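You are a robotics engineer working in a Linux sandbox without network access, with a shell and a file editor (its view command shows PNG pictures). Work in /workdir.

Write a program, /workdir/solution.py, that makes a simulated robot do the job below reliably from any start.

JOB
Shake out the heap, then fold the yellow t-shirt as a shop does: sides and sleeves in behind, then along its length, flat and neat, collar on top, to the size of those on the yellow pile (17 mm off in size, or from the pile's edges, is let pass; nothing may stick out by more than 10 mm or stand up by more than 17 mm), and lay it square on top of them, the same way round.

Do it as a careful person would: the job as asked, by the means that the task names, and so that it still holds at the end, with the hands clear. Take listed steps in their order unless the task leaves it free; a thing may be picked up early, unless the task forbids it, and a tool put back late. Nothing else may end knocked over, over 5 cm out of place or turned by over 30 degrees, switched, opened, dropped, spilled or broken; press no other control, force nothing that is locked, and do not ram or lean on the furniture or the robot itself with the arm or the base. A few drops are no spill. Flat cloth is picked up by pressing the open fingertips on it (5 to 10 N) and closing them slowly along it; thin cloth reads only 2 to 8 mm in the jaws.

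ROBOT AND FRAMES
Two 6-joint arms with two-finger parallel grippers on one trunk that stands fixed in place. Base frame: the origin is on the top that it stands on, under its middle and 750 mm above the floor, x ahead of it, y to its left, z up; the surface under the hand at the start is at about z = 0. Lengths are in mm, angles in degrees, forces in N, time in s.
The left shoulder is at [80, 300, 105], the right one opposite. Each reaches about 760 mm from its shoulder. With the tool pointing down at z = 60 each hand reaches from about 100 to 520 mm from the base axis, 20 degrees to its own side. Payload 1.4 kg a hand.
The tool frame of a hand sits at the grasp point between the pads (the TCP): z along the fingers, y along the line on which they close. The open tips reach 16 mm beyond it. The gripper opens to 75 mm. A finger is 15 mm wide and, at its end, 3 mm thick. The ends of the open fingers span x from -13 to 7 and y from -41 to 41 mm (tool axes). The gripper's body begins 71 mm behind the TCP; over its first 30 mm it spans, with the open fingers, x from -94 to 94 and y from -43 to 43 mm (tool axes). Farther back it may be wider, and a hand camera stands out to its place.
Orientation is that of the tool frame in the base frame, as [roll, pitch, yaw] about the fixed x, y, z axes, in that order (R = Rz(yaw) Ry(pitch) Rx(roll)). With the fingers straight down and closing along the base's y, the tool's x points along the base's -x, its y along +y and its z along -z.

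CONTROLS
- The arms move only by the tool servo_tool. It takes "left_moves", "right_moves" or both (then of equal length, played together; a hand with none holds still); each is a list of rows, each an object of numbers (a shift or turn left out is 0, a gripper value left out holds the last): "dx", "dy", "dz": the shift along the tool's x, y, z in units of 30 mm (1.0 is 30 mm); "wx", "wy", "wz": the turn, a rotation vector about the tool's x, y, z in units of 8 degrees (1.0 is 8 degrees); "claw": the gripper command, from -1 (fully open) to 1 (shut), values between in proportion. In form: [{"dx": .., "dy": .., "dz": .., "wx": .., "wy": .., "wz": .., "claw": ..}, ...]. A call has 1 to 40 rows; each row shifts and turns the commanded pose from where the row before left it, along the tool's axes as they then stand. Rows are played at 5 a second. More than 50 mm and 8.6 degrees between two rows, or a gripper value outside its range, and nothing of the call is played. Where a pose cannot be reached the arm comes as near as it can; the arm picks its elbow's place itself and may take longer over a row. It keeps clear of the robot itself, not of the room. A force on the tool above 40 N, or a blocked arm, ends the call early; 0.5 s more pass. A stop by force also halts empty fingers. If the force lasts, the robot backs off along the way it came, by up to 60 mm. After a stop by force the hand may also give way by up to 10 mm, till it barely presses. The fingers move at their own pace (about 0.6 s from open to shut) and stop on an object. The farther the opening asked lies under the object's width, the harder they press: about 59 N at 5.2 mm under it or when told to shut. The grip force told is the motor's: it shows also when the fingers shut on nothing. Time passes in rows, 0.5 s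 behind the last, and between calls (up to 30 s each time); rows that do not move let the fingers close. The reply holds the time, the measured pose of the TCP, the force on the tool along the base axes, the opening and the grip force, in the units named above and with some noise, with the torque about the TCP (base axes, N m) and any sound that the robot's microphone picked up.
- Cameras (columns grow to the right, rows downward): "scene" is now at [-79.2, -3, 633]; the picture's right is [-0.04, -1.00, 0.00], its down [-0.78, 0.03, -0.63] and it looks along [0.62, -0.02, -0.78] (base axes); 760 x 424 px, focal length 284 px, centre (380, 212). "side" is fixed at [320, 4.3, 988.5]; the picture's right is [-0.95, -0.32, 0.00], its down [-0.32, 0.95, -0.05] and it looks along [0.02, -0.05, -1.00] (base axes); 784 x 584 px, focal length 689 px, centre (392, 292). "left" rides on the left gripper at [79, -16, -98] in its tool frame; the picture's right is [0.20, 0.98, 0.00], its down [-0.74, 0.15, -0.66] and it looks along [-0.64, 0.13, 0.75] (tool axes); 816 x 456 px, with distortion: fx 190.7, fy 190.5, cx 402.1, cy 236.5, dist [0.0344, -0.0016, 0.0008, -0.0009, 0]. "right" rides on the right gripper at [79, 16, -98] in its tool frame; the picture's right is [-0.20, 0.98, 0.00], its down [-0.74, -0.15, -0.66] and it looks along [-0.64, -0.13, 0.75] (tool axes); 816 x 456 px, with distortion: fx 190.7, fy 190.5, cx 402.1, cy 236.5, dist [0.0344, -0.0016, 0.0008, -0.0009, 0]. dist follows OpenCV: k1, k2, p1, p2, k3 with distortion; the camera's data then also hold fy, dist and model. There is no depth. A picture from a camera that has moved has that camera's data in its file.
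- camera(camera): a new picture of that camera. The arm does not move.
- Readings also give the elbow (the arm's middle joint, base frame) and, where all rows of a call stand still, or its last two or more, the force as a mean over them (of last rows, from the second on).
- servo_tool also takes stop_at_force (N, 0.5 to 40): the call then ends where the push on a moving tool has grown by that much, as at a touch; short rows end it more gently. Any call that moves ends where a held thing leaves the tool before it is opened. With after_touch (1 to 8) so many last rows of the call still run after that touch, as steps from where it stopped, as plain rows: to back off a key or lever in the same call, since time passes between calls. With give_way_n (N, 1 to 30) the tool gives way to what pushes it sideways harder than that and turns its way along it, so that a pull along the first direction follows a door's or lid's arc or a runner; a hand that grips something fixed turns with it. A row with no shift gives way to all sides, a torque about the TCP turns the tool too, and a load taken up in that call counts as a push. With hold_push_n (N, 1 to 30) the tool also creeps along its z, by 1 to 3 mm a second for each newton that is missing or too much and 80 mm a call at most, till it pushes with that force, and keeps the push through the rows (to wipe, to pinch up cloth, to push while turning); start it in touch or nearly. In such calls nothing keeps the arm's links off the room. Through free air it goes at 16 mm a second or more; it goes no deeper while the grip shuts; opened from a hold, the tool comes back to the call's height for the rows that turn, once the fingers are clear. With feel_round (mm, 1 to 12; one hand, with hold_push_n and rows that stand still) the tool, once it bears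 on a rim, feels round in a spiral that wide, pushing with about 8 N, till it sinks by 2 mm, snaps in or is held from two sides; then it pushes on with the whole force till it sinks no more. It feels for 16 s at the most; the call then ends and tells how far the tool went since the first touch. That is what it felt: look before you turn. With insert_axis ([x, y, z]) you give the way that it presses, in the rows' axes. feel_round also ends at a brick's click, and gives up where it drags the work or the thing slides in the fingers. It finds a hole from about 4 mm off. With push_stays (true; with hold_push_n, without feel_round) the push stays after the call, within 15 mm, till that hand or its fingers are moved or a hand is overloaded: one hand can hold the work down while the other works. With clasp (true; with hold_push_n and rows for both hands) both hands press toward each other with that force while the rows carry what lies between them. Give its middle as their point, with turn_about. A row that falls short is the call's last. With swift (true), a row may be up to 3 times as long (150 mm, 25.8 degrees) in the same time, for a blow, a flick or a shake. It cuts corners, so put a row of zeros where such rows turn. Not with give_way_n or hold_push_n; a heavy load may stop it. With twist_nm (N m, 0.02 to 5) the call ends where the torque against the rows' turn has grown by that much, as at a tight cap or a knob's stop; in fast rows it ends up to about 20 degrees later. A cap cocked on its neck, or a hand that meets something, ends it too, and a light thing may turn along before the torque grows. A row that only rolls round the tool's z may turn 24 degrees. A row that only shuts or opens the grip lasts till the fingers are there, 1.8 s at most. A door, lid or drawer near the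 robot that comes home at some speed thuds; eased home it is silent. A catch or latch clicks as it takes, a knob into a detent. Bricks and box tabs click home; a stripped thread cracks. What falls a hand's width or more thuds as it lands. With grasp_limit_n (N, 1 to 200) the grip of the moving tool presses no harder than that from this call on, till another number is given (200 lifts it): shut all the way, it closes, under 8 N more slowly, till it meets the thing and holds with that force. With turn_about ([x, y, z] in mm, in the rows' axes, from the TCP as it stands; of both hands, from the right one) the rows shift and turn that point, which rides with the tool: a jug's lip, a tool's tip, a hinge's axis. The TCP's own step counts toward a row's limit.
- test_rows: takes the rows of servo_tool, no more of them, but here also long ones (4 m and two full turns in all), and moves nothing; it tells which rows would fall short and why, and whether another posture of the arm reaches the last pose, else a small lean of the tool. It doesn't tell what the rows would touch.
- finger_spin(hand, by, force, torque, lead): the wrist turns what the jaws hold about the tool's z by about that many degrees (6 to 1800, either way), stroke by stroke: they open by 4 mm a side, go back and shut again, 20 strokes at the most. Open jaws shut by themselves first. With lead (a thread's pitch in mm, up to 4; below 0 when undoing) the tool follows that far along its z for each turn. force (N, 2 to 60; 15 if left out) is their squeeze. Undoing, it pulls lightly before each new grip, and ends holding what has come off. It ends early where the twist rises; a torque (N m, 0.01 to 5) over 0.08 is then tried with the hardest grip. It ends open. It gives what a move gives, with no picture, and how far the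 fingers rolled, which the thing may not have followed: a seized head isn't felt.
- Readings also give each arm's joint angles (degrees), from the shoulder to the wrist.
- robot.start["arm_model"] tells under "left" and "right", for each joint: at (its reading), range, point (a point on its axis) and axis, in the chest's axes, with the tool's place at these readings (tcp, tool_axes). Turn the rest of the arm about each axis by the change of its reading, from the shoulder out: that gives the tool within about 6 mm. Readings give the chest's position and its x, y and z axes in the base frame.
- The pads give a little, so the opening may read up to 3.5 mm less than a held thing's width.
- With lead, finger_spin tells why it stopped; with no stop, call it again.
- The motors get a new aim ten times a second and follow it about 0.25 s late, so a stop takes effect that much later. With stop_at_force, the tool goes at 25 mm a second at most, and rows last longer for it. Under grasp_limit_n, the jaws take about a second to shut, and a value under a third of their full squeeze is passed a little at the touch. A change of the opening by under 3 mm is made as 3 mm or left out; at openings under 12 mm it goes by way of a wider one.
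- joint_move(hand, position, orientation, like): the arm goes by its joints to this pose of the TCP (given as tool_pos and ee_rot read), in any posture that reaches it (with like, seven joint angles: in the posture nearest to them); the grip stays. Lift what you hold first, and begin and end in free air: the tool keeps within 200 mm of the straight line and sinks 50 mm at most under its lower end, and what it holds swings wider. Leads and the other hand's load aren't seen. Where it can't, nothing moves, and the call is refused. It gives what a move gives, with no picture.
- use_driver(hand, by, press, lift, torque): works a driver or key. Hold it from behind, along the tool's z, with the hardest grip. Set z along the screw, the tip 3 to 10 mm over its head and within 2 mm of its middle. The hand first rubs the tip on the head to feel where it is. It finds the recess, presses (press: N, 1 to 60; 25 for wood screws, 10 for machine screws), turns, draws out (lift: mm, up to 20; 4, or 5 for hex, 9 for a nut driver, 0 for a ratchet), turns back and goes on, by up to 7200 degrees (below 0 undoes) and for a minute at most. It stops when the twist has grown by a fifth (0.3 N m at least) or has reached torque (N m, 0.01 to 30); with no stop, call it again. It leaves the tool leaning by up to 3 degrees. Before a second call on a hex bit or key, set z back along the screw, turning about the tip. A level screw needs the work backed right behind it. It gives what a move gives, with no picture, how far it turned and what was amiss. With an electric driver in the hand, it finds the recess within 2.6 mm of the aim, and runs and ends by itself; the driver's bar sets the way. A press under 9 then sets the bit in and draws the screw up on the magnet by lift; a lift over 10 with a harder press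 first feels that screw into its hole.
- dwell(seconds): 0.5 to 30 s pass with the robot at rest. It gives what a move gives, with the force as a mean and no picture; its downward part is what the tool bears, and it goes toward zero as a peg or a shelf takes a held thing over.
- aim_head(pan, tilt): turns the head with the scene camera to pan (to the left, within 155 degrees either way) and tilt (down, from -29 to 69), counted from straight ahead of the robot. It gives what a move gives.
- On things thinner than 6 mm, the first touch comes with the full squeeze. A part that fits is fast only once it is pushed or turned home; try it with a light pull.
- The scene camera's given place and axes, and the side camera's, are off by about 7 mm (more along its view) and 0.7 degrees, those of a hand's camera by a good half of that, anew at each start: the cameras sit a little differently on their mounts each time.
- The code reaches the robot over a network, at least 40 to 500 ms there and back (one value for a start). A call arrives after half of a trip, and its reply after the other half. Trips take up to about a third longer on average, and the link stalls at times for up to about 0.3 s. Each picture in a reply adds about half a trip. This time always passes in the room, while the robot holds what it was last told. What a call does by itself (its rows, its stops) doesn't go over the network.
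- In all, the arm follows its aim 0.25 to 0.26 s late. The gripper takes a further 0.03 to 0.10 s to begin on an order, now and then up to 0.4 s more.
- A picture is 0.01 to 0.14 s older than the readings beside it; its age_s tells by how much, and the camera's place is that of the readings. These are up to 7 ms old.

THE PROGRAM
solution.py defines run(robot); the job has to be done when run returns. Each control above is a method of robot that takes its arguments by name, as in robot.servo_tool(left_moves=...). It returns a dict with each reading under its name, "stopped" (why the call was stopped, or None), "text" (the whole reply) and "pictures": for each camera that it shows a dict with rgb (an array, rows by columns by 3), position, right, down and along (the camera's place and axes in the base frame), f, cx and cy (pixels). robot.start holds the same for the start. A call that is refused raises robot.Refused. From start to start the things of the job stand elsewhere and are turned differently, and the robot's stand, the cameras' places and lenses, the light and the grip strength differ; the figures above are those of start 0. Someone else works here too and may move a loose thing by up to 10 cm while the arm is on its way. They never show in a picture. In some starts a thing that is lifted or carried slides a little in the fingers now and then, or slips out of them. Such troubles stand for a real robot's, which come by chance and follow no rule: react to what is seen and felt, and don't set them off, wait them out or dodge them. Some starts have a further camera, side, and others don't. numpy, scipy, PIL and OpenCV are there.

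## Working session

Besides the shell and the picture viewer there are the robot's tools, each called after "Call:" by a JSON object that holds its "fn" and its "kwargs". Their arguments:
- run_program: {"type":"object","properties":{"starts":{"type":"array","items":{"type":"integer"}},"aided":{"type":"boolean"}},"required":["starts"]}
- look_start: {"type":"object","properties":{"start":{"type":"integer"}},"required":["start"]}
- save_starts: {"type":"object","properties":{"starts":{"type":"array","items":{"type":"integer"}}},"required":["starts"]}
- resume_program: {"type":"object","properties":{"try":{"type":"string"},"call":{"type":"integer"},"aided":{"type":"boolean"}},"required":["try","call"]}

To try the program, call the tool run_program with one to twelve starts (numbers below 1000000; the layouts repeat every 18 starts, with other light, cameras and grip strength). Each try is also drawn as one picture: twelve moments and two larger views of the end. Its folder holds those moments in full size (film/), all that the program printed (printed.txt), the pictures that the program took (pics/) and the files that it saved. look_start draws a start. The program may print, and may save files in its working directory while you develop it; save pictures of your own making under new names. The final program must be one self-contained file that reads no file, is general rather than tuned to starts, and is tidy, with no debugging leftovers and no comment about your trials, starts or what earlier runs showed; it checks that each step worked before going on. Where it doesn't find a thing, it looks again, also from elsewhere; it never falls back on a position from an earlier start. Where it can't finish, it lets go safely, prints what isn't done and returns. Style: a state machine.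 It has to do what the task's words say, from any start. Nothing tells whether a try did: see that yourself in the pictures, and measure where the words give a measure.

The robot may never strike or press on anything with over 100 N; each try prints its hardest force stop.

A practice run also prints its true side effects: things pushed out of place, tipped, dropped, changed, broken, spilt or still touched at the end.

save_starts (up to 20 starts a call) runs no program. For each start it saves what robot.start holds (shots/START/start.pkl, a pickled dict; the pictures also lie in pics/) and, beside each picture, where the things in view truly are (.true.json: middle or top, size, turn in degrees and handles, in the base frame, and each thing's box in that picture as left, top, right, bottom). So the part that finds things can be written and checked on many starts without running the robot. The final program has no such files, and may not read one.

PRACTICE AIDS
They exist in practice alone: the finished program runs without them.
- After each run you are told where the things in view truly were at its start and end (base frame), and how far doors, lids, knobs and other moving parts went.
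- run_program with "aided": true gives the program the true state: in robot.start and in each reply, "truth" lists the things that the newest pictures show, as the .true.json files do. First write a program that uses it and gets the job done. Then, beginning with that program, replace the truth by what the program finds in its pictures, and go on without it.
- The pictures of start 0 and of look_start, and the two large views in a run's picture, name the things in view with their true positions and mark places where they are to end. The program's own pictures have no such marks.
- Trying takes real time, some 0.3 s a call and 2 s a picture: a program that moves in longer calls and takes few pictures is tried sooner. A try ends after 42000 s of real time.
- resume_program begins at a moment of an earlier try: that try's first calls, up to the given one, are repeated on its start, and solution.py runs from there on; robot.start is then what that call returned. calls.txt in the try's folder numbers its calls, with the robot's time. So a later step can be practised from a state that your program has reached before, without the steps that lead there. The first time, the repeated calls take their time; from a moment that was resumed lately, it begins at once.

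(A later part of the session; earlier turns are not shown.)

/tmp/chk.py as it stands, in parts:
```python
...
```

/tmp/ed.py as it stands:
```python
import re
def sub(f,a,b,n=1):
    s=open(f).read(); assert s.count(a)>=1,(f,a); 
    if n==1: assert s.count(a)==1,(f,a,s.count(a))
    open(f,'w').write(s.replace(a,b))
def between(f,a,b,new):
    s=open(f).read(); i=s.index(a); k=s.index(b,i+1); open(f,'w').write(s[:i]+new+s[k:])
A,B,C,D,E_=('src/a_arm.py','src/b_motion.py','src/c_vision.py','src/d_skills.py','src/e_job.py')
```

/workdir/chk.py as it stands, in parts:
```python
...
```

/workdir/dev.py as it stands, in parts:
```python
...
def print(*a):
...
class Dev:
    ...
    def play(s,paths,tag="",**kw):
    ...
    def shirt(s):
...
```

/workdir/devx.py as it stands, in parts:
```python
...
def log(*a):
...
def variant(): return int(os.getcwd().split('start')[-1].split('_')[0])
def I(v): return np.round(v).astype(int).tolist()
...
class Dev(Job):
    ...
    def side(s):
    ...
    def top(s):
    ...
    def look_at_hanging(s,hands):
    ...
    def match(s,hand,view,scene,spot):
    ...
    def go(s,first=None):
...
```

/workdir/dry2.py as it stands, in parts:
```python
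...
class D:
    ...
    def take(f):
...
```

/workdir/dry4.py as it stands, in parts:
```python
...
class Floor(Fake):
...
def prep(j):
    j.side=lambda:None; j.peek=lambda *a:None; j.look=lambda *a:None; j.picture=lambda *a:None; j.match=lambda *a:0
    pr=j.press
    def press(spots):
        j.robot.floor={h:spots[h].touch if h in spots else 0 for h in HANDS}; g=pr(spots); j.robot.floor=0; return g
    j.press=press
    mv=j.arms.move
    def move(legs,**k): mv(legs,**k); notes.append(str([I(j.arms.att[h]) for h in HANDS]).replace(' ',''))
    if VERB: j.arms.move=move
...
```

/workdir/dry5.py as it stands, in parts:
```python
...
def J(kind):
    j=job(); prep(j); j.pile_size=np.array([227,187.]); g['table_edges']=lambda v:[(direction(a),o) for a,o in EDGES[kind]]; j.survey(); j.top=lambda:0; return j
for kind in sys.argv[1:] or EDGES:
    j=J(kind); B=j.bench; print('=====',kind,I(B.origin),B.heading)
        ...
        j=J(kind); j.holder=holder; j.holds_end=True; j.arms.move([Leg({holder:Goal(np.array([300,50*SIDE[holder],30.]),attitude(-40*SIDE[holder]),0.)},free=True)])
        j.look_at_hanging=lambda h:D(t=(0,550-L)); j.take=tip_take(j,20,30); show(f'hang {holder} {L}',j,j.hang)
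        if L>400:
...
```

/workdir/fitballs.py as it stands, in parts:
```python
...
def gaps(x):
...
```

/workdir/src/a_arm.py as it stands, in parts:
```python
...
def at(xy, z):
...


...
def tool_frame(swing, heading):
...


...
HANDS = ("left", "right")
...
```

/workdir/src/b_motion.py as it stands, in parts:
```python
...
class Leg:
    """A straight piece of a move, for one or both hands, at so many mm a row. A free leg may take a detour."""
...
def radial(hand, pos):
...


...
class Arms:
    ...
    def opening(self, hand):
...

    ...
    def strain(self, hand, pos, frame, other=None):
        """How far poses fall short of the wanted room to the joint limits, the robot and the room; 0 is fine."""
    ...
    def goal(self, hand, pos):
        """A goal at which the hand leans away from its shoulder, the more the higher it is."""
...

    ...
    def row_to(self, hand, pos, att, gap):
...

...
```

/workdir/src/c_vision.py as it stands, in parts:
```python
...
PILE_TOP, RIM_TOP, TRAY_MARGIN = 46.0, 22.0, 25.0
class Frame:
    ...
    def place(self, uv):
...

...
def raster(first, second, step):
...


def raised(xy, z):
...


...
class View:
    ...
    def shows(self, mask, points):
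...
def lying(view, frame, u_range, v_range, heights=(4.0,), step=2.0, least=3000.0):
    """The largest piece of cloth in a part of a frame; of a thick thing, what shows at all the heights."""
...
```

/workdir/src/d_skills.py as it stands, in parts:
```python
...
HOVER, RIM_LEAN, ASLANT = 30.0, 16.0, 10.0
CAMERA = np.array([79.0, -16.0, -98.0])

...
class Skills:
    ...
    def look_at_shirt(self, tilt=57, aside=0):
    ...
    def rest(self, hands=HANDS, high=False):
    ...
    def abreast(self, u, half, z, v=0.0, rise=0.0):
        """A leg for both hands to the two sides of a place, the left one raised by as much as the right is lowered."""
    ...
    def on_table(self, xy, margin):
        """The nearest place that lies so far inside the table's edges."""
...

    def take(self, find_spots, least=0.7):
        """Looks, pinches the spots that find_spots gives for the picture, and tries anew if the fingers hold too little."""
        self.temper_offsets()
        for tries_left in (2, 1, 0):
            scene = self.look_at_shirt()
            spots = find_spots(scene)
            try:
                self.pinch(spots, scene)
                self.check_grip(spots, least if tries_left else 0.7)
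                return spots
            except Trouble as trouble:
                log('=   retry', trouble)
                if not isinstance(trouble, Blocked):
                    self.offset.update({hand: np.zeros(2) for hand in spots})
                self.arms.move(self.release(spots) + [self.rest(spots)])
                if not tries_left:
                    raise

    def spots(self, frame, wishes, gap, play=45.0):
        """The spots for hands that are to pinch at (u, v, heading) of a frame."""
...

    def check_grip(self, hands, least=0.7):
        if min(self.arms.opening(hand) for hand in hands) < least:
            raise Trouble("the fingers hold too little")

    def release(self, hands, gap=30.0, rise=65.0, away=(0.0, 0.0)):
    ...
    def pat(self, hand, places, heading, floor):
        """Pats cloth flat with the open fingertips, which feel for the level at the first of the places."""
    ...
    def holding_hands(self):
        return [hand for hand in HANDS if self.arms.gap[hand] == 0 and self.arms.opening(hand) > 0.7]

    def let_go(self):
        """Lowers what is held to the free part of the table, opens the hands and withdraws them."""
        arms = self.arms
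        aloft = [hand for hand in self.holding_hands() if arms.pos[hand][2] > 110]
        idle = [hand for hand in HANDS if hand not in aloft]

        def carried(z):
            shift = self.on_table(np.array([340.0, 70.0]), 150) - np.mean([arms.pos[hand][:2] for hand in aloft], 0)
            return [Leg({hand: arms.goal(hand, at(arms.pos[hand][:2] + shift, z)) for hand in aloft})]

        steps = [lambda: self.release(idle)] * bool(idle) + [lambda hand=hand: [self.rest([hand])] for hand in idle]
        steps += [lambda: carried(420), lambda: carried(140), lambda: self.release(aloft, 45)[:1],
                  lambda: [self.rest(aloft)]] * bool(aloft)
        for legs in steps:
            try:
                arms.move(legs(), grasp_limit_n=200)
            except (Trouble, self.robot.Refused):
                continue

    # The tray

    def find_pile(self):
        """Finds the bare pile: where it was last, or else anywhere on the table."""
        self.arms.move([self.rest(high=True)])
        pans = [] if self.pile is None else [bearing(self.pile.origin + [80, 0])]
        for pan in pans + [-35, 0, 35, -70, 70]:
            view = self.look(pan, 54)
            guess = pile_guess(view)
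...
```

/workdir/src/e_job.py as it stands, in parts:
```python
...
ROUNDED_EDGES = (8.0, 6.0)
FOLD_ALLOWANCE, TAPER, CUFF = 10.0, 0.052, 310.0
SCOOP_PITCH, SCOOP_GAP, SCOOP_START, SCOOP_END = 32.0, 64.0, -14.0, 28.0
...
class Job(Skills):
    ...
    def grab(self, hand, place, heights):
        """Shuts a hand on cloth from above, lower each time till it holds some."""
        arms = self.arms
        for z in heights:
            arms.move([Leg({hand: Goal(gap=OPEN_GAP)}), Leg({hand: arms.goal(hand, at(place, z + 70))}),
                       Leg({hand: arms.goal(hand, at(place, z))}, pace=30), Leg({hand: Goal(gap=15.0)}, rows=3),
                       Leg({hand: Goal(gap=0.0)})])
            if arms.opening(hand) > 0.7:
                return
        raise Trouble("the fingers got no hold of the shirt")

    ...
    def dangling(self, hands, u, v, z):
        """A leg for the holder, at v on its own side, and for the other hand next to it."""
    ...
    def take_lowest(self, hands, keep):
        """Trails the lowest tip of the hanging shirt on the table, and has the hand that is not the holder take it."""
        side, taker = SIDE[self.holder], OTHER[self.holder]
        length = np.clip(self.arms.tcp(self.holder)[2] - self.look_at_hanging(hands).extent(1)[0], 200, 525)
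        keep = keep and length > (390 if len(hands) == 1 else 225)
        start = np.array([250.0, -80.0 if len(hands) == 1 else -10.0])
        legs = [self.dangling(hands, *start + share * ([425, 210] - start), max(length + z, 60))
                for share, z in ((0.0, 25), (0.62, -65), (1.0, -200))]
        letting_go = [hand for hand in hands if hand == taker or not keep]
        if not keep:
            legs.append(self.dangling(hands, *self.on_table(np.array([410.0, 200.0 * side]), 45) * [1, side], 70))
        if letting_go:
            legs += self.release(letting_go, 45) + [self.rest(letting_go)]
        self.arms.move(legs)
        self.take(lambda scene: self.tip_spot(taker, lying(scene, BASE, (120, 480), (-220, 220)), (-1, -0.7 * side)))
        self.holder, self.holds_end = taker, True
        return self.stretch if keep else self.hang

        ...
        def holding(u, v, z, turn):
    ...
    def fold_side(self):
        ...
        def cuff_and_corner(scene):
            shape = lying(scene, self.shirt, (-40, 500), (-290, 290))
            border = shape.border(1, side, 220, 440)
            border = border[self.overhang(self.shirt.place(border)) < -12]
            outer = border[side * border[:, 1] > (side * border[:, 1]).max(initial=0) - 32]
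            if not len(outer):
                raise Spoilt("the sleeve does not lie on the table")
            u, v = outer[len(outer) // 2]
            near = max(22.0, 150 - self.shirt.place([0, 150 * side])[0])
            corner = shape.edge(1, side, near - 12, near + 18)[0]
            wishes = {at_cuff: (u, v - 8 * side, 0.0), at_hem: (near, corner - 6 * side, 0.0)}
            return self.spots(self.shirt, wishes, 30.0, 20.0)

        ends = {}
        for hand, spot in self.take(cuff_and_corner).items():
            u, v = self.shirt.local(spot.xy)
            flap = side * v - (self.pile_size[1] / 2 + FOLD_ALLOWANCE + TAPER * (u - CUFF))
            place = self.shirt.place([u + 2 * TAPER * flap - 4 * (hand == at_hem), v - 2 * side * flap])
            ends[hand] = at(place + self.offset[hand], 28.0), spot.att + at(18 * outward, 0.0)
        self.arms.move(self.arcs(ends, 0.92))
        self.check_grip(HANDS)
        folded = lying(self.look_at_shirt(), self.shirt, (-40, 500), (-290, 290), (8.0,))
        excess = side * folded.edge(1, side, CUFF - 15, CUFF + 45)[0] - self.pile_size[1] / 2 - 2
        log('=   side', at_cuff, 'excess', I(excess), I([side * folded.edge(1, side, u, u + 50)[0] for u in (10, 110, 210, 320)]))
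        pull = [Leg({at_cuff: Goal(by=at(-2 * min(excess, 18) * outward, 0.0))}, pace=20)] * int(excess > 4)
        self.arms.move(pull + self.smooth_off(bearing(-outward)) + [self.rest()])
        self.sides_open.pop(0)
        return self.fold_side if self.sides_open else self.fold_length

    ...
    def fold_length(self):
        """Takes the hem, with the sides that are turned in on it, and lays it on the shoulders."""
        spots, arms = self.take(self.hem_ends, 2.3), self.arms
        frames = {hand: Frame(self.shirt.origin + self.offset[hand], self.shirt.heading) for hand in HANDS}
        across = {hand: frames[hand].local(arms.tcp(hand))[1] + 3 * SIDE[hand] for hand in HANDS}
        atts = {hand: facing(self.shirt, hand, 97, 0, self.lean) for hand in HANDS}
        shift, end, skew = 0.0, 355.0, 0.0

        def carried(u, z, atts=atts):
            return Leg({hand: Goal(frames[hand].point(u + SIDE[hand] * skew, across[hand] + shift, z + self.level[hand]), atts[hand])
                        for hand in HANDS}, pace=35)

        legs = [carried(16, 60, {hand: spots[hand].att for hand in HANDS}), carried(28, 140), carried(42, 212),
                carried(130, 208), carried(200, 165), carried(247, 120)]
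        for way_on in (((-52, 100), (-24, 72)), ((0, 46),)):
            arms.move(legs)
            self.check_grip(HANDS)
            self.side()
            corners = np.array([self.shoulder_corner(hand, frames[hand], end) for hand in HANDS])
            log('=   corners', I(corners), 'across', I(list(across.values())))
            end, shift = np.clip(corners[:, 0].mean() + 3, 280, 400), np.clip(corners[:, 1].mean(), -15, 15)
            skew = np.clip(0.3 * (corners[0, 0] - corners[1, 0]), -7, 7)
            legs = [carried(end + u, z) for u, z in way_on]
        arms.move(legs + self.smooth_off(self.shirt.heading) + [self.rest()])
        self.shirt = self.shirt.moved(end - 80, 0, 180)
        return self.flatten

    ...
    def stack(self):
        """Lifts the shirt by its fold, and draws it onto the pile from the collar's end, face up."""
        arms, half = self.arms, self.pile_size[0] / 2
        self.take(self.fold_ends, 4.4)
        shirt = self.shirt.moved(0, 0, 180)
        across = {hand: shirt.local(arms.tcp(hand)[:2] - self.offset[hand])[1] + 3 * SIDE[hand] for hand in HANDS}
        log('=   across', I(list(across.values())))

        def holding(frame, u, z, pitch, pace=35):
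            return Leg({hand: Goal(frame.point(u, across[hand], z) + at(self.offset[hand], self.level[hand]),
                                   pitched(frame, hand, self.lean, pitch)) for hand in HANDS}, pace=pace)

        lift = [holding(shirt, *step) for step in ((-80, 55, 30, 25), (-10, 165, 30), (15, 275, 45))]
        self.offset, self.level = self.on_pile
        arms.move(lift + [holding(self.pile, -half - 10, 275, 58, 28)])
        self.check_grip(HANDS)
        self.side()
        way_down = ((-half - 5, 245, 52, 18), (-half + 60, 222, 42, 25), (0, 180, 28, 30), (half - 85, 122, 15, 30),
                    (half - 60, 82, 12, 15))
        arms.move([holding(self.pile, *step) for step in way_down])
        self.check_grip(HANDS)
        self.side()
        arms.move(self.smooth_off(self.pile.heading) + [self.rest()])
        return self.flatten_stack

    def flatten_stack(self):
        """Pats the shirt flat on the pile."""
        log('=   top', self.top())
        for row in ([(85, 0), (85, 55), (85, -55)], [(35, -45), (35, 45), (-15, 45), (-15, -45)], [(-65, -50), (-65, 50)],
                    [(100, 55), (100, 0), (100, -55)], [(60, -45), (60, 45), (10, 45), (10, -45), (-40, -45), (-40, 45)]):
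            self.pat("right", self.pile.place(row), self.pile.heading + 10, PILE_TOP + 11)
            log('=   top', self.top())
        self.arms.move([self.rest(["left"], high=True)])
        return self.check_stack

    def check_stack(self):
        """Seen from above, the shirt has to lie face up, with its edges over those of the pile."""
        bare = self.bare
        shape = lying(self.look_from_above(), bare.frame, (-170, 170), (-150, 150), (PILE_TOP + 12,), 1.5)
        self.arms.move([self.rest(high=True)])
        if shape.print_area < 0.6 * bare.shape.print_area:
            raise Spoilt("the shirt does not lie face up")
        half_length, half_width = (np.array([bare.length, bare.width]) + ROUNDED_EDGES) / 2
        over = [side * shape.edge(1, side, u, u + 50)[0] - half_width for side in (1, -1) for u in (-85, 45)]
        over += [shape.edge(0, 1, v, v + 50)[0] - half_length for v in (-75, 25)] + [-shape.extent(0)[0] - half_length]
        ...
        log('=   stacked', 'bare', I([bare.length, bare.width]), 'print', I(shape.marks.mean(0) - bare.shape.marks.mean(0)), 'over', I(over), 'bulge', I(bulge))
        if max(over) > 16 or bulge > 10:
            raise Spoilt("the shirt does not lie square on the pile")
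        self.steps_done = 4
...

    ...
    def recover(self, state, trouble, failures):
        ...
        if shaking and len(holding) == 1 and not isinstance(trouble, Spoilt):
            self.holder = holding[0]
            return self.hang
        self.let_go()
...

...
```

```bash
cd /workdir && cat > /tmp/pstat.py <<'EOF'
import glob,re,collections
st=collections.Counter(); gaps=collections.Counter()
for f in sorted(glob.glob('runs/0[56]*_start*/log.txt')):
    L=open(f).read().split('\n'); state=None; k=0
    for i,l in enumerate(L):
        m=re.match(r'= (\w+) t=',l)
        if m: state=m[1]; st[state]+=1
        for g,F in re.findall(r'g(\d\.\d)/(\d+)',l):
            if float(g)<1.6: gaps[g]+=1
        if 'retry' in l or 'TROUBLE' in l:
            if int(f[5:8])>=55 and 'edge is not' not in l and 'come open' not in l:
                print(f[5:17],state,l[2:60],re.findall(r'\| (\w)\d+ (\[.*?\]).*?a(\[.*?\]).*?g([\d.]+/\d+)',L[i-1]))
print(st); print(sorted(gaps.items()))
EOF
python /tmp/pstat.py | cut -c1-220
```

```text
055_start144 fold_side   retry the fingers hold nothing [('l', '[474,192,17]', '[29,-7,-14]', '2.9/59'), ('r', '[185,163,24]', '[-9,4,-21]', '0.0/39')]
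055_start144 fold_side TROUBLE Trouble a move ended short of its goal | line ['mo []
055_start144 stack   retry no clear way for the arm []
055_start144 stack TROUBLE Blocked no clear way for the arm | line ['take', ' [('l', '[329,321,227]', '[26,2,4]', '30.2/0'), ('r', '[329,-319,230]', '[26,-2,-4]', '30.4/0')]
055_start144 stack   retry no clear way for the arm []
055_start144 stack TROUBLE Blocked no clear way for the arm | line ['take', ' [('l', '[329,320,229]', '[26,2,4]', '30.2/0'), ('r', '[329,-319,230]', '[31,-2,-4]', '30.4/0')]
055_start146 sight_pile TROUBLE Trouble the cloth is no longer where it was seen | []
055_start146 sight_pile TROUBLE Trouble the cloth is no longer where it was seen | []
055_start146 sight_pile TROUBLE Trouble the cloth is no longer where it was seen | []
055_start147 fold_length TROUBLE Trouble no cloth is seen on the table | line ['sho []
055_start148 take_hem TROUBLE Spoilt the hem does not lie open | line ['take', ' []
055_start149 stack   retry a move ended short of its goal []
055_start149 stack   retry a move ended short of its goal []
055_start149 stack   retry a move ended short of its goal []
055_start149 stack TROUBLE Trouble a move ended short of its goal | line ['ta [('l', '[330,318,229]', '[26,2,4]', '30.2/0'), ('r', '[329,-320,227]', '[26,-2,-4]', '29.5/0')]
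055_start150 return_tray TROUBLE Trouble the tray's rim is not where it was seen |  []
055_start150 return_tray TROUBLE Trouble the tray's rim is not where it was seen |  []
055_start150 return_tray TROUBLE Trouble the tray's rim is not where it was seen |  []
055_start151 fold_side   retry the fingers hold nothing [('l', '[504,178,24]', '[32,-13,-22]', '0.0/44'), ('r', '[188,163,24]', '[-9,4,-22]', '2.0/58')]
055_start151 fold_length   retry a move ended short of its goal []
055_start151 stack   retry a move ended short of its goal []
055_start151 return_tray TROUBLE Trouble the tray's rim is not where it was seen |  []
055_start151 return_tray TROUBLE Trouble the tray's rim is not where it was seen |  []
055_start151 return_tray TROUBLE Trouble the tray's rim is not where it was seen |  []
055_start152 fold_side   retry the fingers hold nothing [('l', '[505,184,21]', '[20,-2,-5]', '3.8/7'), ('r', '[183,152,26]', '[-9,3,-19]', '0.0/43')]
055_start152 stack TROUBLE Blocked no clear way for the arm | line ['move'] []
055_start152 stack   retry a move ended short of its goal []
055_start152 stack TROUBLE Blocked no clear way for the arm | line ['move'] []
055_start152 stack TROUBLE Blocked no clear way for the arm | line ['move'] []
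055_start153 fold_length   retry the fingers hold nothing [('l', '[153,82,11]', '[6,-25,-95]', '0.0/45'), ('r', '[162,-105,8]', '[6,30,99]', '0.0/46')]
055_start153 stack   retry the fingers hold nothing [('l', '[260,101,13]', '[28,-23,-92]', '1.4/60'), ('r', '[254,-104,8]', '[25,27,100]', '0.0/46')]
055_start153 stack   retry the fingers hold nothing [('l', '[254,106,8]', '[28,-23,-92]', '0.0/44'), ('r', '[255,-103,8]', '[25,27,100]', '0.0/46')]
055_start153 stack   retry the fingers hold nothing [('l', '[255,104,10]', '[28,-23,-92]', '0.0/46'), ('r', '[256,-104,8]', '[24,27,100]', '0.0/46')]
055_start153 stack TROUBLE Trouble the fingers hold nothing | line ['take', ' [('l', '[330,320,228]', '[21,2,4]', '30.0/0'), ('r', '[330,-317,230]', '[26,-2,-4]', '30.0/0')]
055_start153 stack   retry the fingers hold nothing [('l', '[254,103,10]', '[28,-23,-92]', '0.0/46'), ('r', '[254,-105,7]', '[25,27,100]', '0.0/46')]
055_start153 stack   retry the fingers hold nothing [('l', '[256,106,10]', '[28,-23,-92]', '0.0/46'), ('r', '[255,-105,8]', '[25,27,100]', '0.0/46')]
055_start153 stack   retry the fingers hold nothing [('l', '[257,102,11]', '[28,-23,-92]', '0.0/46'), ('r', '[254,-104,11]', '[25,27,100]', '0.0/46')]
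055_start153 stack TROUBLE Trouble the fingers hold nothing | line ['take', ' [('l', '[330,319,229]', '[21,2,4]', '30.0/0'), ('r', '[331,-318,230]', '[26,-2,-4]', '30.0/0')]
055_start153 stack   retry the fingers hold nothing [('l', '[254,104,10]', '[28,-23,-92]', '0.0/46'), ('r', '[254,-105,10]', '[25,27,100]', '0.0/46')]
055_start153 stack   retry the fingers hold nothing [('l', '[253,106,8]', '[28,-23,-92]', '0.0/46'), ('r', '[255,-106,9]', '[25,27,100]', '0.0/46')]
055_start153 stack   retry the fingers hold nothing [('l', '[255,108,7]', '[28,-23,-92]', '0.0/46'), ('r', '[255,-104,9]', '[25,27,100]', '0.0/46')]
055_start153 stack TROUBLE Trouble the fingers hold nothing | line ['take', ' [('l', '[329,321,229]', '[21,2,4]', '30.0/0'), ('r', '[331,-318,231]', '[26,-2,-4]', '30.0/0')]
055_start154 fold_length   retry no clear way for the arm []
055_start154 fold_length TROUBLE Blocked no clear way for the arm | line ['take', ' [('l', '[331,320,230]', '[26,2,4]', '30.3/0'), ('r', '[332,-319,228]', '[26,-2,-4]', '30.8/0')]
055_start154 stack   retry no clear way for the arm []
055_start154 stack TROUBLE Blocked no clear way for the arm | line ['take', ' [('l', '[332,317,231]', '[26,2,4]', '30.1/0'), ('r', '[330,-319,230]', '[26,-2,-4]', '30.1/0')]
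055_start154 stack   retry no clear way for the arm []
055_start154 stack TROUBLE Blocked no clear way for the arm | line ['take', ' [('l', '[330,320,230]', '[26,2,4]', '30.1/0'), ('r', '[331,-320,230]', '[26,-2,-4]', '30.1/0')]
055_start155 sight_pile TROUBLE Trouble the cloth is no longer where it was seen | []
055_start155 sight_pile TROUBLE Trouble the cloth is no longer where it was seen | []
055_start155 sight_pile TROUBLE Trouble the cloth is no longer where it was seen | []
056_start153 fetch_tray TROUBLE Trouble the tray's rim is not where it was seen |  []
056_start153 fetch_tray TROUBLE Trouble the tray's rim is not where it was seen |  []
057_start153 stack   retry a move ended short of its goal []
057_start153 stack   retry a move ended short of its goal []
057_start153 stack   retry a move ended short of its goal []
057_start153 stack TROUBLE Trouble a move ended short of its goal | line ['ta [('l', '[331,321,227]', '[26,2,4]', '30.2/0'), ('r', '[329,-321,228]', '[26,-2,-4]', '30.0/0')]
057_start153 stack   retry a move ended short of its goal []
057_start153 stack   retry a move ended short of its goal []
057_start153 stack   retry a move ended short of its goal []
057_start153 stack TROUBLE Trouble a move ended short of its goal | line ['ta [('l', '[330,320,226]', '[26,2,4]', '29.5/0'), ('r', '[328,-321,229]', '[26,-2,-4]', '30.1/0')]
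061_start157 fold_length   retry no clear way for the arm []
061_start157 fold_length TROUBLE Blocked no clear way for the arm | line ['take', ' [('l', '[329,318,228]', '[26,2,4]', '30.6/0'), ('r', '[330,-320,229]', '[26,-2,-4]', '29.5/0')]
061_start159 turn_over TROUBLE Trouble a move ended short of its goal | line ['mo [('l', '[472,195,208]', '[26,2,4]', '39.7/0'), ('r', '[237,102,200]', '[26,-2,-4]', '40.0/0')]
061_start160 check_spread TROUBLE Spoilt the shirt does not lie flat | line [] []
061_start161 take_hem TROUBLE Spoilt the hem does not lie open | line ['take', ' []
061_start162 take_hem TROUBLE Spoilt the hem does not lie open | line ['take', ' []
061_start162 turn_over TROUBLE Trouble a move ended short of its goal | line ['mo [('l', '[476,199,210]', '[26,2,4]', '40.1/0'), ('r', '[234,103,202]', '[26,-2,-4]', '39.8/0')]
061_start163 check_stack TROUBLE Spoilt the shirt does not lie square on the pile | []
061_start164 stack   retry a move ended short of its goal []
061_start164 check_stack TROUBLE Spoilt the shirt does not lie square on the pile | []
061_start166 park_tray TROUBLE Trouble the fingers hold too little | line ['slide [('r', '[402,-368,36]', '[-5,15,28]', '0.0/38')]
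061_start167 sight_pile TROUBLE Trouble the cloth is no longer where it was seen | []
061_start167 sight_pile TROUBLE Trouble the cloth is no longer where it was seen | []
061_start167 sight_pile TROUBLE Trouble the cloth is no longer where it was seen | []
062_start169 sight_pile TROUBLE Trouble the cloth is no longer where it was seen | [('l', '[454,-210,80]', '[15,-46,-91]', '59.8/0')]
062_start169 sight_pile TROUBLE Trouble the cloth is no longer where it was seen | [('l', '[457,-211,80]', '[14,-46,-92]', '59.6/0')]
062_start169 sight_pile TROUBLE Trouble the cloth is no longer where it was seen | [('l', '[456,-214,80]', '[13,-46,-94]', '60.4/0')]
062_start171 lay_lower_edge TROUBLE Trouble a move ended short of its goal | line ['mo []
062_start173 sight_pile TROUBLE Trouble the cloth is no longer where it was seen | [('l', '[433,-196,57]', '[13,-44,-91]', '60.2/0')]
062_start173 sight_pile TROUBLE Trouble the cloth is no longer where it was seen | [('l', '[435,-198,56]', '[13,-44,-91]', '60.2/0')]
062_start173 sight_pile TROUBLE Trouble the cloth is no longer where it was seen | [('l', '[438,-199,57]', '[13,-44,-91]', '60.2/0')]
062_start177 fold_side   retry the fingers hold too little [('l', '[450,244,19]', '[15,0,2]', '2.2/53'), ('r', '[141,174,25]', '[-10,2,-14]', '0.0/29')]
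062_start177 sight_pile TROUBLE Trouble the cloth is no longer where it was seen | [('l', '[450,-166,69]', '[10,-40,-91]', '59.8/0')]
062_start177 sight_pile TROUBLE Trouble the cloth is no longer where it was seen | [('l', '[471,-176,72]', '[9,-44,-97]', '60.7/0')]
062_start177 sight_pile TROUBLE Trouble the cloth is no longer where it was seen | [('l', '[473,-179,72]', '[9,-44,-97]', '59.6/0')]
062_start178 fold_length   retry the fingers hold too little [('l', '[130,70,24]', '[-10,-34,-102]', '1.9/54'), ('r', '[126,-50,25]', '[-16,37,114]', '2.5/53')]
062_start178 fold_length   retry the fingers hold too little [('l', '[130,64,24]', '[-9,-29,-102]', '1.9/54'), ('r', '[126,-54,25]', '[-14,31,114]', '2.8/54')]
062_start179 take_hem TROUBLE Spoilt the hem does not lie open | line ['take', ' []
064_start181 fold_side   retry the fingers hold too little [('l', '[437,230,17]', '[10,0,3]', '2.5/21'), ('r', '[154,149,21]', '[-10,2,-10]', '0.0/41')]
064_start182 check_stack TROUBLE Spoilt the shirt does not lie square on the pile | []
064_start184 fold_side   retry the fingers hold too little [('l', '[427,219,16]', '[15,0,1]', '2.8/7'), ('r', '[143,152,26]', '[-10,1,-8]', '0.0/38')]
064_start184 fold_side   retry the fingers hold too little [('l', '[149,-149,24]', '[-9,-4,21]', '0.0/38'), ('r', '[442,-156,22]', '[20,0,1]', '3.1/50')]
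064_start184 fold_side TROUBLE Trouble a move ended short of its goal | line ['ta []
064_start189 take_hem   retry the fingers hold too little [('l', '[357,149,15]', '[0,0,-93]', '1.8/60'), ('r', '[334,-163,15]', '[0,0,87]', '0.0/47')]
064_start189 take_hem TROUBLE Trouble the fingers hold too little | line ['shake [('l', '[425,137,489]', '[82,0,-90]', '1.8/60'), ('r', '[426,-139,489]', '[82,0,90]', '0.2/59')]
064_start189 hang TROUBLE Trouble a move ended short of its goal | line ['mo [('l', '[335,-11,476]', '[65,-67,-46]', '1.8/60'), ('r', '[341,-294,243]', '[26,-2,-4]', '0.4/58')]
064_start189 hang TROUBLE Trouble a move ended short of its goal | line ['mo [('l', '[326,-6,487]', '[65,-67,-46]', '1.8/60'), ('r', '[339,-304,245]', '[26,-2,-4]', '0.4/59')]
064_start189 hang TROUBLE Trouble a move ended short of its goal | line ['mo [('l', '[325,3,501]', '[65,-67,-46]', '1.8/60'), ('r', '[339,-307,242]', '[26,-2,-4]', '0.4/60')]
064_start194 hang TROUBLE Trouble no cloth is seen on the table | line ['tak []
064_start194 grab_heap TROUBLE Trouble the heap is not seen | line ['find_heap'] []
064_start194 grab_heap TROUBLE Trouble the heap is not seen | line ['find_heap'] []
Counter({'choose_regrip': 204, 'stretch': 191, 'hang': 164, 'trade': 133, 'park_tray': 104, 'grab_heap': 72, 'fold_side': 70, 'take_hem': 65, 'fetch_tray': 58, 'END': 57, 'lay_lower_edge': 56, 'survey': 48, 'sight_pile':
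[('0.0', 156), ('0.2', 2), ('0.4', 3), ('0.7', 1), ('1.2', 2), ('1.3', 3), ('1.4', 22), ('1.5', 4)]
```

```bash
cd /workdir && cp /tmp/ed.py ed.py && python - <<'EOF'
exec(open('/workdir/ed.py').read())
# grips
sub(D,"def check_grip(self, hands, least=0.7):","def check_grip(self, hands, least=ONE_LAYER):")
sub(D,"def take(self, find_spots, least=0.7):","def take(self, find_spots, least=TWO_LAYERS):")
sub(D,"least if tries_left else 0.7)","least if tries_left else ONE_LAYER)")
sub(D,"self.arms.opening(hand) > 0.7]","self.arms.opening(hand) > ONE_LAYER]")
sub(D,"CAMERA = np.array","# The least openings that fingers read when they are shut on cloth.\nONE_LAYER, TWO_LAYERS, FOUR_LAYERS, EIGHT_LAYERS = 0.1, 1.0, 2.3, 4.4\nCAMERA = np.array")
sub(E_,"if arms.opening(hand) > 0.7:","if arms.opening(hand) > TWO_LAYERS:")
sub(E_,"self.take(self.hem_ends, 2.3)","self.take(self.hem_ends, FOUR_LAYERS)")
sub(E_,"self.take(self.fold_ends, 4.4)","self.take(self.fold_ends, EIGHT_LAYERS)")
sub(D,"                self.arms.move(self.release(spots) + [self.rest(spots)])\n","                self.let_go(spots)\n")
between(D,"    def let_go(self):","    # The tray",'''    def let_go(self, hands=HANDS):
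        """Lowers what is held to the free part of the table, opens the hands and withdraws them."""
        arms = self.arms
        aloft = [hand for hand in self.holding_hands() if hand in hands and arms.pos[hand][2] > 110]
        idle = [hand for hand in hands if hand not in aloft]

        def carried(z):
            shift = self.on_table(np.array([340.0, 70.0]), 150) - np.mean([arms.pos[hand][:2] for hand in aloft], 0)
            return [Leg({hand: arms.goal(hand, at(arms.pos[hand][:2] + shift, z)) for hand in aloft})]

        steps = [lambda: self.release(idle)] * bool(idle)
        steps += [lambda: carried(420), lambda: carried(140), lambda: self.release(aloft, 45)[:1]] * bool(aloft)
        for legs in steps + [lambda: [self.rest(hands)]]:
            for _ in range(2):
                try:
                    arms.move(legs(), grasp_limit_n=200)
                    break
                except (Trouble, self.robot.Refused):
                    continue

''')
sub(D,"steps = [lambda: self.release(idle)] * bool(idle)\n","steps = [lambda: self.release(idle), lambda: [self.rest(idle)]] * bool(idle)\n")
sub(D,"lambda: self.release(aloft, 45)[:1]] * bool(aloft)\n        for legs in steps + [lambda: [self.rest(hands)]]:","lambda: self.release(aloft, 45)[:1],\n                  lambda: [self.rest(aloft)]] * bool(aloft)\n        for legs in steps:")
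sub(E_,'''            self.holder = holding[0]
            return self.hang''','''            self.holder = holding[0]
            return self.untwist''')
# trailing stays on the table
between(E_,"        start = np.array([250.0, -80.0","        if letting_go:",'''        start, end = np.array([250.0, -80.0 if len(hands) == 1 else -10.0]), np.array([425.0, 210.0])
        inward = self.on_table(end * [1, side], 70) * [1, side] - end
        start, end = start + 0.4 * inward, end + inward
        legs = [self.dangling(hands, *start + share * (end - start), max(length + z, 60))
                for share, z in ((0.0, 25), (0.62, -65), (1.0, -200))]
        letting_go = [hand for hand in hands if hand == taker or not keep]
        if not keep:
            legs.append(self.dangling(hands, *end - [15, 10], 70))
''')
# side fold
sub(E_,"            return self.spots(self.shirt, wishes, 30.0, 20.0)\n",'''            spots = self.spots(self.shirt, wishes, 30.0, 20.0)
            spots[at_hem].att[:2] -= PRESSED_SWING * radial(at_hem, spots[at_hem].xy)
            return spots
''')
between(E_,"        folded = lying(self.look_at_shirt(), self.shirt, (-40, 500)","        pull = [Leg(",'''        view = self.look_at_shirt()
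        grid = raster((CUFF - 15, CUFF + 45), (0.0, 170.0), 2.0) * [1, side]
        reach = (side * grid[..., 1] * view.shows(view.cloth, raised(self.shirt.place(grid), 8.0))).max(1)
        excess = np.median(reach) - self.pile_size[1] / 2 - 1
        log('=   side', at_cuff, 'excess', I(excess), I(reach[::5]))
''')
sub(E_,"at(-2 * min(excess, 18) * outward, 0.0)","at(-1.7 * min(excess, 20) * outward, 0.0)")
sub(E_,"FOLD_ALLOWANCE, TAPER, CUFF = 10.0, 0.052, 310.0","FOLD_ALLOWANCE, TAPER, CUFF, PRESSED_SWING = 10.0, 0.052, 310.0, 2.0")
# stack
between(E_,"        arms.move(lift + [holding(self.pile, -half - 10","        arms.move([holding(self.pile, *step) for step in way_down])",'''        arms.move(lift + [holding(self.pile, -half - 20, 275, 58, 28)])
        self.check_grip(HANDS)
        self.side()
        way_down = ((-half - 15, 245, 52, 18), (-half + 30, 220, 44, 25), (-half + 88, 180, 30, 30),
                    (-half + 148, 122, 16, 30), (half - 36, 82, 12, 15))
''')
between(E_,"        for row in ([(85, 0), (85, 55), (85, -55)]","        self.arms.move([self.rest([\"left\"], high=True)])",'''        places = ((85, 0), (85, 55), (85, -55), (35, -45), (35, 45), (-15, 45), (-15, -45), (-65, -50), (-65, 50),
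                  (100, 55), (100, 0), (100, -55), (60, -45), (60, 45))
        self.pat("right", self.pile.place(places), self.pile.heading + 10, PILE_TOP + 11)
        log('=   top', self.top())
''')
sub(E_,"if max(over) > 16 or bulge > 10:","if max(over) > 14 or bulge > 10:")
EOF
sed -i 's/j.look=lambda \*a:None; j.picture/j.look=lambda *a:D(ignore=lambda p:0,cloth=0,shows=lambda m,p:np.abs(j.shirt.local(p)[...,1])<110); j.picture/' dry4.py; cat dry2.py | head -50; python chk.py; python dry5.py | grep -vE "^lay"
```

```text
import sys,os; sys.path.insert(0,'/workdir')
from fake import Fake
os.makedirs('/tmp/f_start0',exist_ok=True); os.chdir('/tmp/f_start0'); open('log.txt','w')
exec(open('/workdir/devx.py').read())
plan=Arms.plan; notes=[]
def plan2(s,legs,start=None):
    out=plan(s,legs,start)
    if out[2]>0.45:
        o=f'STRAIN {out[2]:.2f}'
        for h,t in out[0].items():
            fr=tool_frame(t[:,3:5],t[:,5]); sl,B=solve_arm(h,t[:,:3],fr); st=s.strain(h,t[:,:3],fr); k=st.argmax()
            if st[k]>0.4: o+=f' [{h} {k}/{len(t)} {I(t[k,:6])} slack {sl[k]:.0f} body {body_gap(h,B)[k]:.0f}]'
        notes.append(o)
    return out
Arms.plan=plan2
class D:
    def __init__(s,**k): s.__dict__.update(k)
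    def tip(s,*a): return s.t
    def extent(s,a): return s.t[1],0
def job():
    r=Fake((396,297,113),(398,-297,119),40); j=Job(r); j.pile=Frame((310,-395)); j.pile_size=np.array([224,186.])
    j.edges=[(direction(a),o) for a,o in ((0,555),(90,425),(180,200),(-90,900))]; j.arms.walls=j.edges[1:3]
    j.match=lambda *a:None; j.look_at_shirt=lambda *a:None; j.arms.move([j.rest()]); return j
def show(name,j,f):
    t=j.arms.reading['t']
    try: f()
    except Trouble as e: notes.append('TROUBLE '+str(e))
    print(name,f"{j.arms.reading['t']-t:.1f}s",*notes); notes.clear()
def tip_take(j,dx=0,dy=0):
    def take(f):
        h=OTHER[j.holder]; side=SIDE[j.holder]
        j.pinch(j.spots(BASE,{h:(282+dx,side*(14+dy),side*51)},42.),None)
    return take
if __name__=='__main__':
  for L in (200,260,320,420,520):
    for v in (0,):
        j=job(); j.holder='left'; j.holds_end=True; j.arms.move([Leg({'left':Goal(np.array([300,50,30.]),attitude(-40),0.)},free=True)])
        j.look_at_hanging=lambda h:D(t=(v,550-L)); j.take=tip_take(j,20,30); show(f'hang {L} {v}',j,j.hang)
        if L>220:
            j.tauten=lambda *a:j.arms.move([j.abreast(400,230,490)]) or 230; show('  stretch',j,j.stretch); show('  trade',j,j.trade); show('  stretch',j,j.stretch)
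  for half,tilt,dep in ((240,0,215),(225,4,260),(150,0,420),(165,30,390),(165,-30,330),(220,0,340),(220,20,400),(190,-24,300)):
    j=job(); j.arms.move([j.abreast(400,half,490)]); j.half_span=half; j.drape=D(tilt=tilt); j.look_at_hanging=lambda h:D(tilt=0,middle=-2*tilt,depth=dep)
    show(f'lay {half} {tilt} {dep}',j,j.lay_lower_edge)
  j=job(); j.arms.gap=dict(left=0.,right=0.); j.arms.move([j.along_hem(420,146,490,82)]); j.half_span=146; show('turn',j,j.turn_over)
  for fr in (Frame((303,-30),78),Frame((285,-30),90),Frame((303,-30),65),Frame((285,0),0),Frame((285,30),20),Frame((115,0),0)):
    j=job(); sp=j.spots(fr,{h:(0,SIDE[h]*142,-90*SIDE[h]) for h in HANDS},34.)
    j.take=lambda f:j.pinch(sp,None); j.half_span=142; j.look_at_hanging=lambda h:D(depths=lambda:[0],print_depth=lambda:None)
    show(f'take {I(fr.origin)} {fr.heading} {[I(s.att) for s in sp.values()]}',j,j.take_hem)
    j.holder='left'; j.look_at_hanging=lambda h:D(t=(0,100)); j.take=tip_take(j); show('  trade',j,j.trade)
undefined {'I', 'log'}
self undefined set()
unused {'Job', '_', 'run'}
long [725, 800, 810, 879, 977, 1221, 1252, 1312, 1339, 1369, 1425, 1480, 1502, 1516]
===== plain [0, 0] 0.0
hang left 200 15.6s
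hang left 320 15.4s
hang left 520 13.0s
  stretch 5.9s
  trade 15.2s
hang right 200 15.6s
hang right 320 15.4s
hang right 520 13.0s
  stretch 5.9s
  trade 13.2s
turn_over 16.1s
spread 12.0s
take [330, -110] 66.0 [[0, 0, -24], [4, -3, 136]] 13.3s
take [330, 0] 0.0 [[0, 0, -90], [0, 0, 90]] 10.3s
take [122, 0] 0.0 [[-3, 4, -60], [7, 7, 45]] 9.9sTraceback (most recent call last):
  File "/workdir/dry5.py", line 28, in <module>
    show(f'side {reach}',j,j.fold_side); show('side',j,j.fold_side)
    ~~~~^^^^^^^^^^^^^^^^^^^^^^^^^^^^^^^
  File "<string>", line 26, in show
  File "/workdir/src/e_job.py", line 278, in fold_side
    reach = (side * grid[..., 1] * view.shows(view.cloth, raised(self.shirt.place(grid), 8.0))).max(1)
                                   ^^^^^^^^^^
AttributeError: 'NoneType' object has no attribute 'shows'
```

```bash
cd /workdir && sed -i 's/j.match=lambda \*a:None; j.look_at_shirt=lambda \*a:None; /j.match=lambda *a:None; /' dry2.py && python dry5.py | grep -vE "^lay" | cut -c1-200
```

```text
===== plain [0, 0] 0.0
hang left 200 15.6s
hang left 320 15.4s
hang left 520 13.0s
  stretch 5.9s
  trade 15.2s
hang right 200 15.6s
hang right 320 15.4s
hang right 520 13.0s
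  stretch 5.9s
  trade 13.2s
turn_over 16.1s
spread 12.0s
take [330, -110] 66.0 [[0, 0, -24], [4, -3, 136]] 13.3s
take [330, 0] 0.0 [[0, 0, -90], [0, 0, 90]] 10.3s
take [122, 0] 0.0 [[-3, 4, -60], [7, 7, 45]] 9.9s
side 180 12.5s
side 12.7s
side 220 13.1s STRAIN 0.52
side 14.5s STRAIN 0.52
len ((3, -20), (0, -10)) 16.2s
len ((0, 0), (0, 0)) 16.4s STRAIN 0.47 [left 29/30 [144, 60, 49, -11, -36, -107] slack 33 body 52]
len ((-12, -8), (-10, 12)) 16.6s
len ((5, 10), (5, -10)) 16.2s STRAIN 0.58 [left 28/29 [149, 72, 49, -11, -35, -107] slack 33 body 57]
flatten 16.0s
slide 9.8s
sight 22.5s
stack 18.8s
pats 24.2s STRAIN 0.55 [right 6/8 [485, -221, 66, 0, 0, 11] slack 3 body 63]
above 6.0s
flatten 15.6s
slide 9.8s
sight 22.5s
stack 18.8s
pats 24.2s STRAIN 0.55 [right 6/8 [485, -221, 66, 0, 0, 11] slack 3 body 63]
above 6.0s
===== slant [28, -116] 15.0
hang left 200 15.8s
hang left 320 15.6s
hang left 520 13.8s STRAIN 0.97 STRAIN 0.97 STRAIN 0.97 STRAIN 0.97 STRAIN 0.67
  stretch 6.1s
  trade 14.0s
hang right 200 15.6s
hang right 320 15.4s
hang right 520 13.0s
  stretch 5.9s
  trade 13.8s STRAIN 0.57 [right 15/67 [229, -157, 420, 43, 36, -6] slack 3 body 112] STRAIN 1.22 STRAIN 1.22 STRAIN 1.22 STRAIN 1.22 STRAIN 2.06 TROUBLE no clear way for the arm
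turn_over 16.1s
spread 11.2s
take [330, -110] 66.0 [[0, 0, -24], [4, -3, 136]] 13.3s
take [330, 0] 0.0 [[0, 0, -90], [0, 0, 90]] 10.3s
take [146, -84] 15.0 [[-6, 8, -50], [-14, 14, 135]] 13.1s STRAIN 0.55 [right 31/32 [183, -222, 49, -14, 14, 135] slack 9 body 8] STRAIN 0.55 [right 0/5 [183, -222, 49, -14, 14, 135] slack 9 body 8] ST
side 180 11.9s
side 13.7s STRAIN 1.14 [left 2/6 [214, -223, 34, -7, -9, 35] slack -1 body 41] STRAIN 0.57
side 220 12.7s
side 14.9s STRAIN 1.14 [left 2/6 [214, -223, 34, -7, -9, 35] slack -1 body 41] STRAIN 0.96 STRAIN 0.77 STRAIN 0.77 STRAIN 0.77
len ((3, -20), (0, -10)) 17.0s STRAIN 0.62 [right 4/5 [167, -138, 11, -23, 34, 124] slack 27 body 7] STRAIN 0.62 [right 0/4 [167, -138, 11, -23, 34, 124] slack 27 body 7]
len ((0, 0), (0, 0)) 17.0s
len ((-12, -8), (-10, 12)) 17.0s STRAIN 0.55 [right 5/6 [168, -136, 12, -25, 36, 124] slack 24 body 8] STRAIN 0.55 [right 0/4 [168, -136, 12, -25, 36, 124] slack 24 body 8]
len ((5, 10), (5, -10)) 16.8s
flatten 15.2s
slide 9.6s
sight 22.5s
stack 19.8s
pats 24.2s
above 5.6s
flatten 15.4s
slide 9.6s
sight 22.5s
stack 19.6s
pats 24.2s
above 5.6s
```

```bash
cd /workdir && sed -i 's/start, end = start + 0.4 \* inward, end + inward/start, end = start + inward * [0.1, 1.2], end + inward/' src/e_job.py && sed -i "s/j.take=tip_take(j,20,30); show(f'hang {holder}/j.take=lambda f:tip_take(j,*((-20,-60) if kind=='slant' and j.holder=='left' else (20,30)))(f); show(f'hang {holder}/" dry5.py && python dry5.py slant | grep -E "^(hang|  )" | cut -c1-200
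cat >> devx.py <<'EOF'
class Exp(Dev):
    """tries kinds of shakes on the stretched shirt"""
    turn=0
    def swift(s,offs,hands=HANDS):
        a=s.arms; tops={h:a.pos[h].copy() for h in hands}
        a.play({h:[a.row_to(h,tops[h]+np.array(o(SIDE[h]) if callable(o) else o,float),a.att[h],0.) for o in offs] for h in hands},swift=True); s.check_grip(hands)
    def kinds(s):
        Z=(0,0,0); inn=min(s.half_span-75,120)
        return dict(vert=[(0,0,-145),Z]*4,
            fore=[(-100,0,-40),(45,0,-40)]*3+[Z],
            snap=[lambda sd:(0,-sd*inn,-70),Z]*3,
            whirlA=[(45,0,-70),(-25,0,-140),(-95,0,-70),(-25,0,0)]*3+[Z],
            whirlB=[(-95,0,-70),(-25,0,-140),(45,0,-70),(-25,0,0)]*3+[Z],
            alt=[lambda sd:(0,-sd*30,-70-sd*70),lambda sd:(0,-sd*30,-70+sd*70)]*3+[Z])
    def stretch(s):
        nxt=super().stretch(); ks=list(s.kinds().items()); s.turn+=1; k0=(variant()+s.turn)%6
        for name,offs in (ks[k0:]+ks[:k0])[::1 if variant()%2 else -1]:
            d=s.drape
            if d.depth>175+3.5*abs(d.tilt) and 225<d.breadth<335 and d.overhang<45: break
            log('= exp',name); s.swift(offs); s.drape=s.look_at_hanging(HANDS)
        return nxt
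    def take_lowest(s,hands,keep):
        s.look_at_hanging(hands); log('= exp one-vert'); s.swift([(0,0,-145),(0,0,0)]*3,hands)
        s.look_at_hanging(hands); log('= exp one-side'); s.swift([(0,70,0),(0,-70,0)]*3+[(0,0,0)]*3,hands)
        return super().take_lowest(hands,keep)
EOF
cat > solution.py <<'EOF'
exec(open('/workdir/devx.py').read())
@guarded
def run(robot):
    j=Exp(robot); j.limit=640; j.unfold_limit=400; j.max_troubles=5; j.go()
EOF
cat > /tmp/dexp.py <<'EOF'
import sys; sys.argv=['x','none']
exec(open('/workdir/dry5.py').read().split("for kind in sys.argv")[0])
for half in (130,240):
    j=J('plain'); j.arms.move([j.abreast(400,half,490)]); j.half_span=half; a=j.arms
    for name,offs in Exp.kinds(j).items():
        w=0;m=0
        for h in HANDS:
            P=np.array([a.pos[h]]+[a.pos[h]+np.array(o(SIDE[h]) if callable(o) else o,float) for o in offs])
            w=max(w,a.strain(h,P,np.repeat(tool_frame(a.att[h][:2],a.att[h][2])[None],len(P),0)).max()); m=max(m,np.linalg.norm(np.diff(P,axis=0),axis=1).max())
        print(half,name,round(w,2),round(m))
EOF
python /tmp/dexp.py
```

```text
hang left 200 15.6s
hang left 320 15.4s
hang left 520 13.0s
  stretch 5.7s
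  trade 14.0s
hang right 200 15.6s
hang right 320 15.4s
hang right 520 13.0s
  stretch 5.9s
  trade 15.4s
130 vert 0 145
130 fore 2.24 145
130 snap 0 89
130 whirlA 2.56 99
130 whirlB 2.56 118
130 alt 0 143
240 vert 0 145
240 fore 0.35 145
240 snap 0 139
240 whirlA 0.42 99
240 whirlB 0.42 118
240 alt 0 143
```

```bash
cd /workdir && python - <<'EOF'
exec(open('/workdir/ed.py').read())
sub('devx.py',"fore=[(-100,0,-40),(45,0,-40)]","fore=[(-40,0,-60),(105,0,-60)]")
sub('devx.py',"whirlA=[(45,0,-70),(-25,0,-140),(-95,0,-70),(-25,0,0)]","whirlA=[(100,0,-70),(30,0,-140),(-40,0,-70),(30,0,0)]")
sub('devx.py',"whirlB=[(-95,0,-70),(-25,0,-140),(45,0,-70),(-25,0,0)]","whirlB=[(-40,0,-70),(30,0,-140),(100,0,-70),(30,0,0)]")
EOF
cat >> /tmp/dexp.py <<'EOF'
for hands,pos in ((['left'],(330,20,550)),(HANDS,(350,65,520))):
    j=J('plain'); j.holder='left'; j.arms.move([j.dangling(hands,*pos)]); a=j.arms
    for h in hands:
        P=a.pos[h]+np.array([(0,0,-145),(0,70,0),(0,-70,0)]); print(h,a.strain(h,P,np.repeat(tool_frame(a.att[h][:2],a.att[h][2])[None],len(P),0)))
EOF
python /tmp/dexp.py
```

```text
130 vert 0 145
130 fore 0.15 145
130 snap 0 89
130 whirlA 0.26 122
130 whirlB 0.26 99
130 alt 0 143
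240 vert 0 145
240 fore 0 145
240 snap 0 139
240 whirlA 0 122
240 whirlB 0 99
240 alt 0 143
left [0.9 0.  0.4]
left [0.8 0.  0. ]
right [0. 0. 0.]
```

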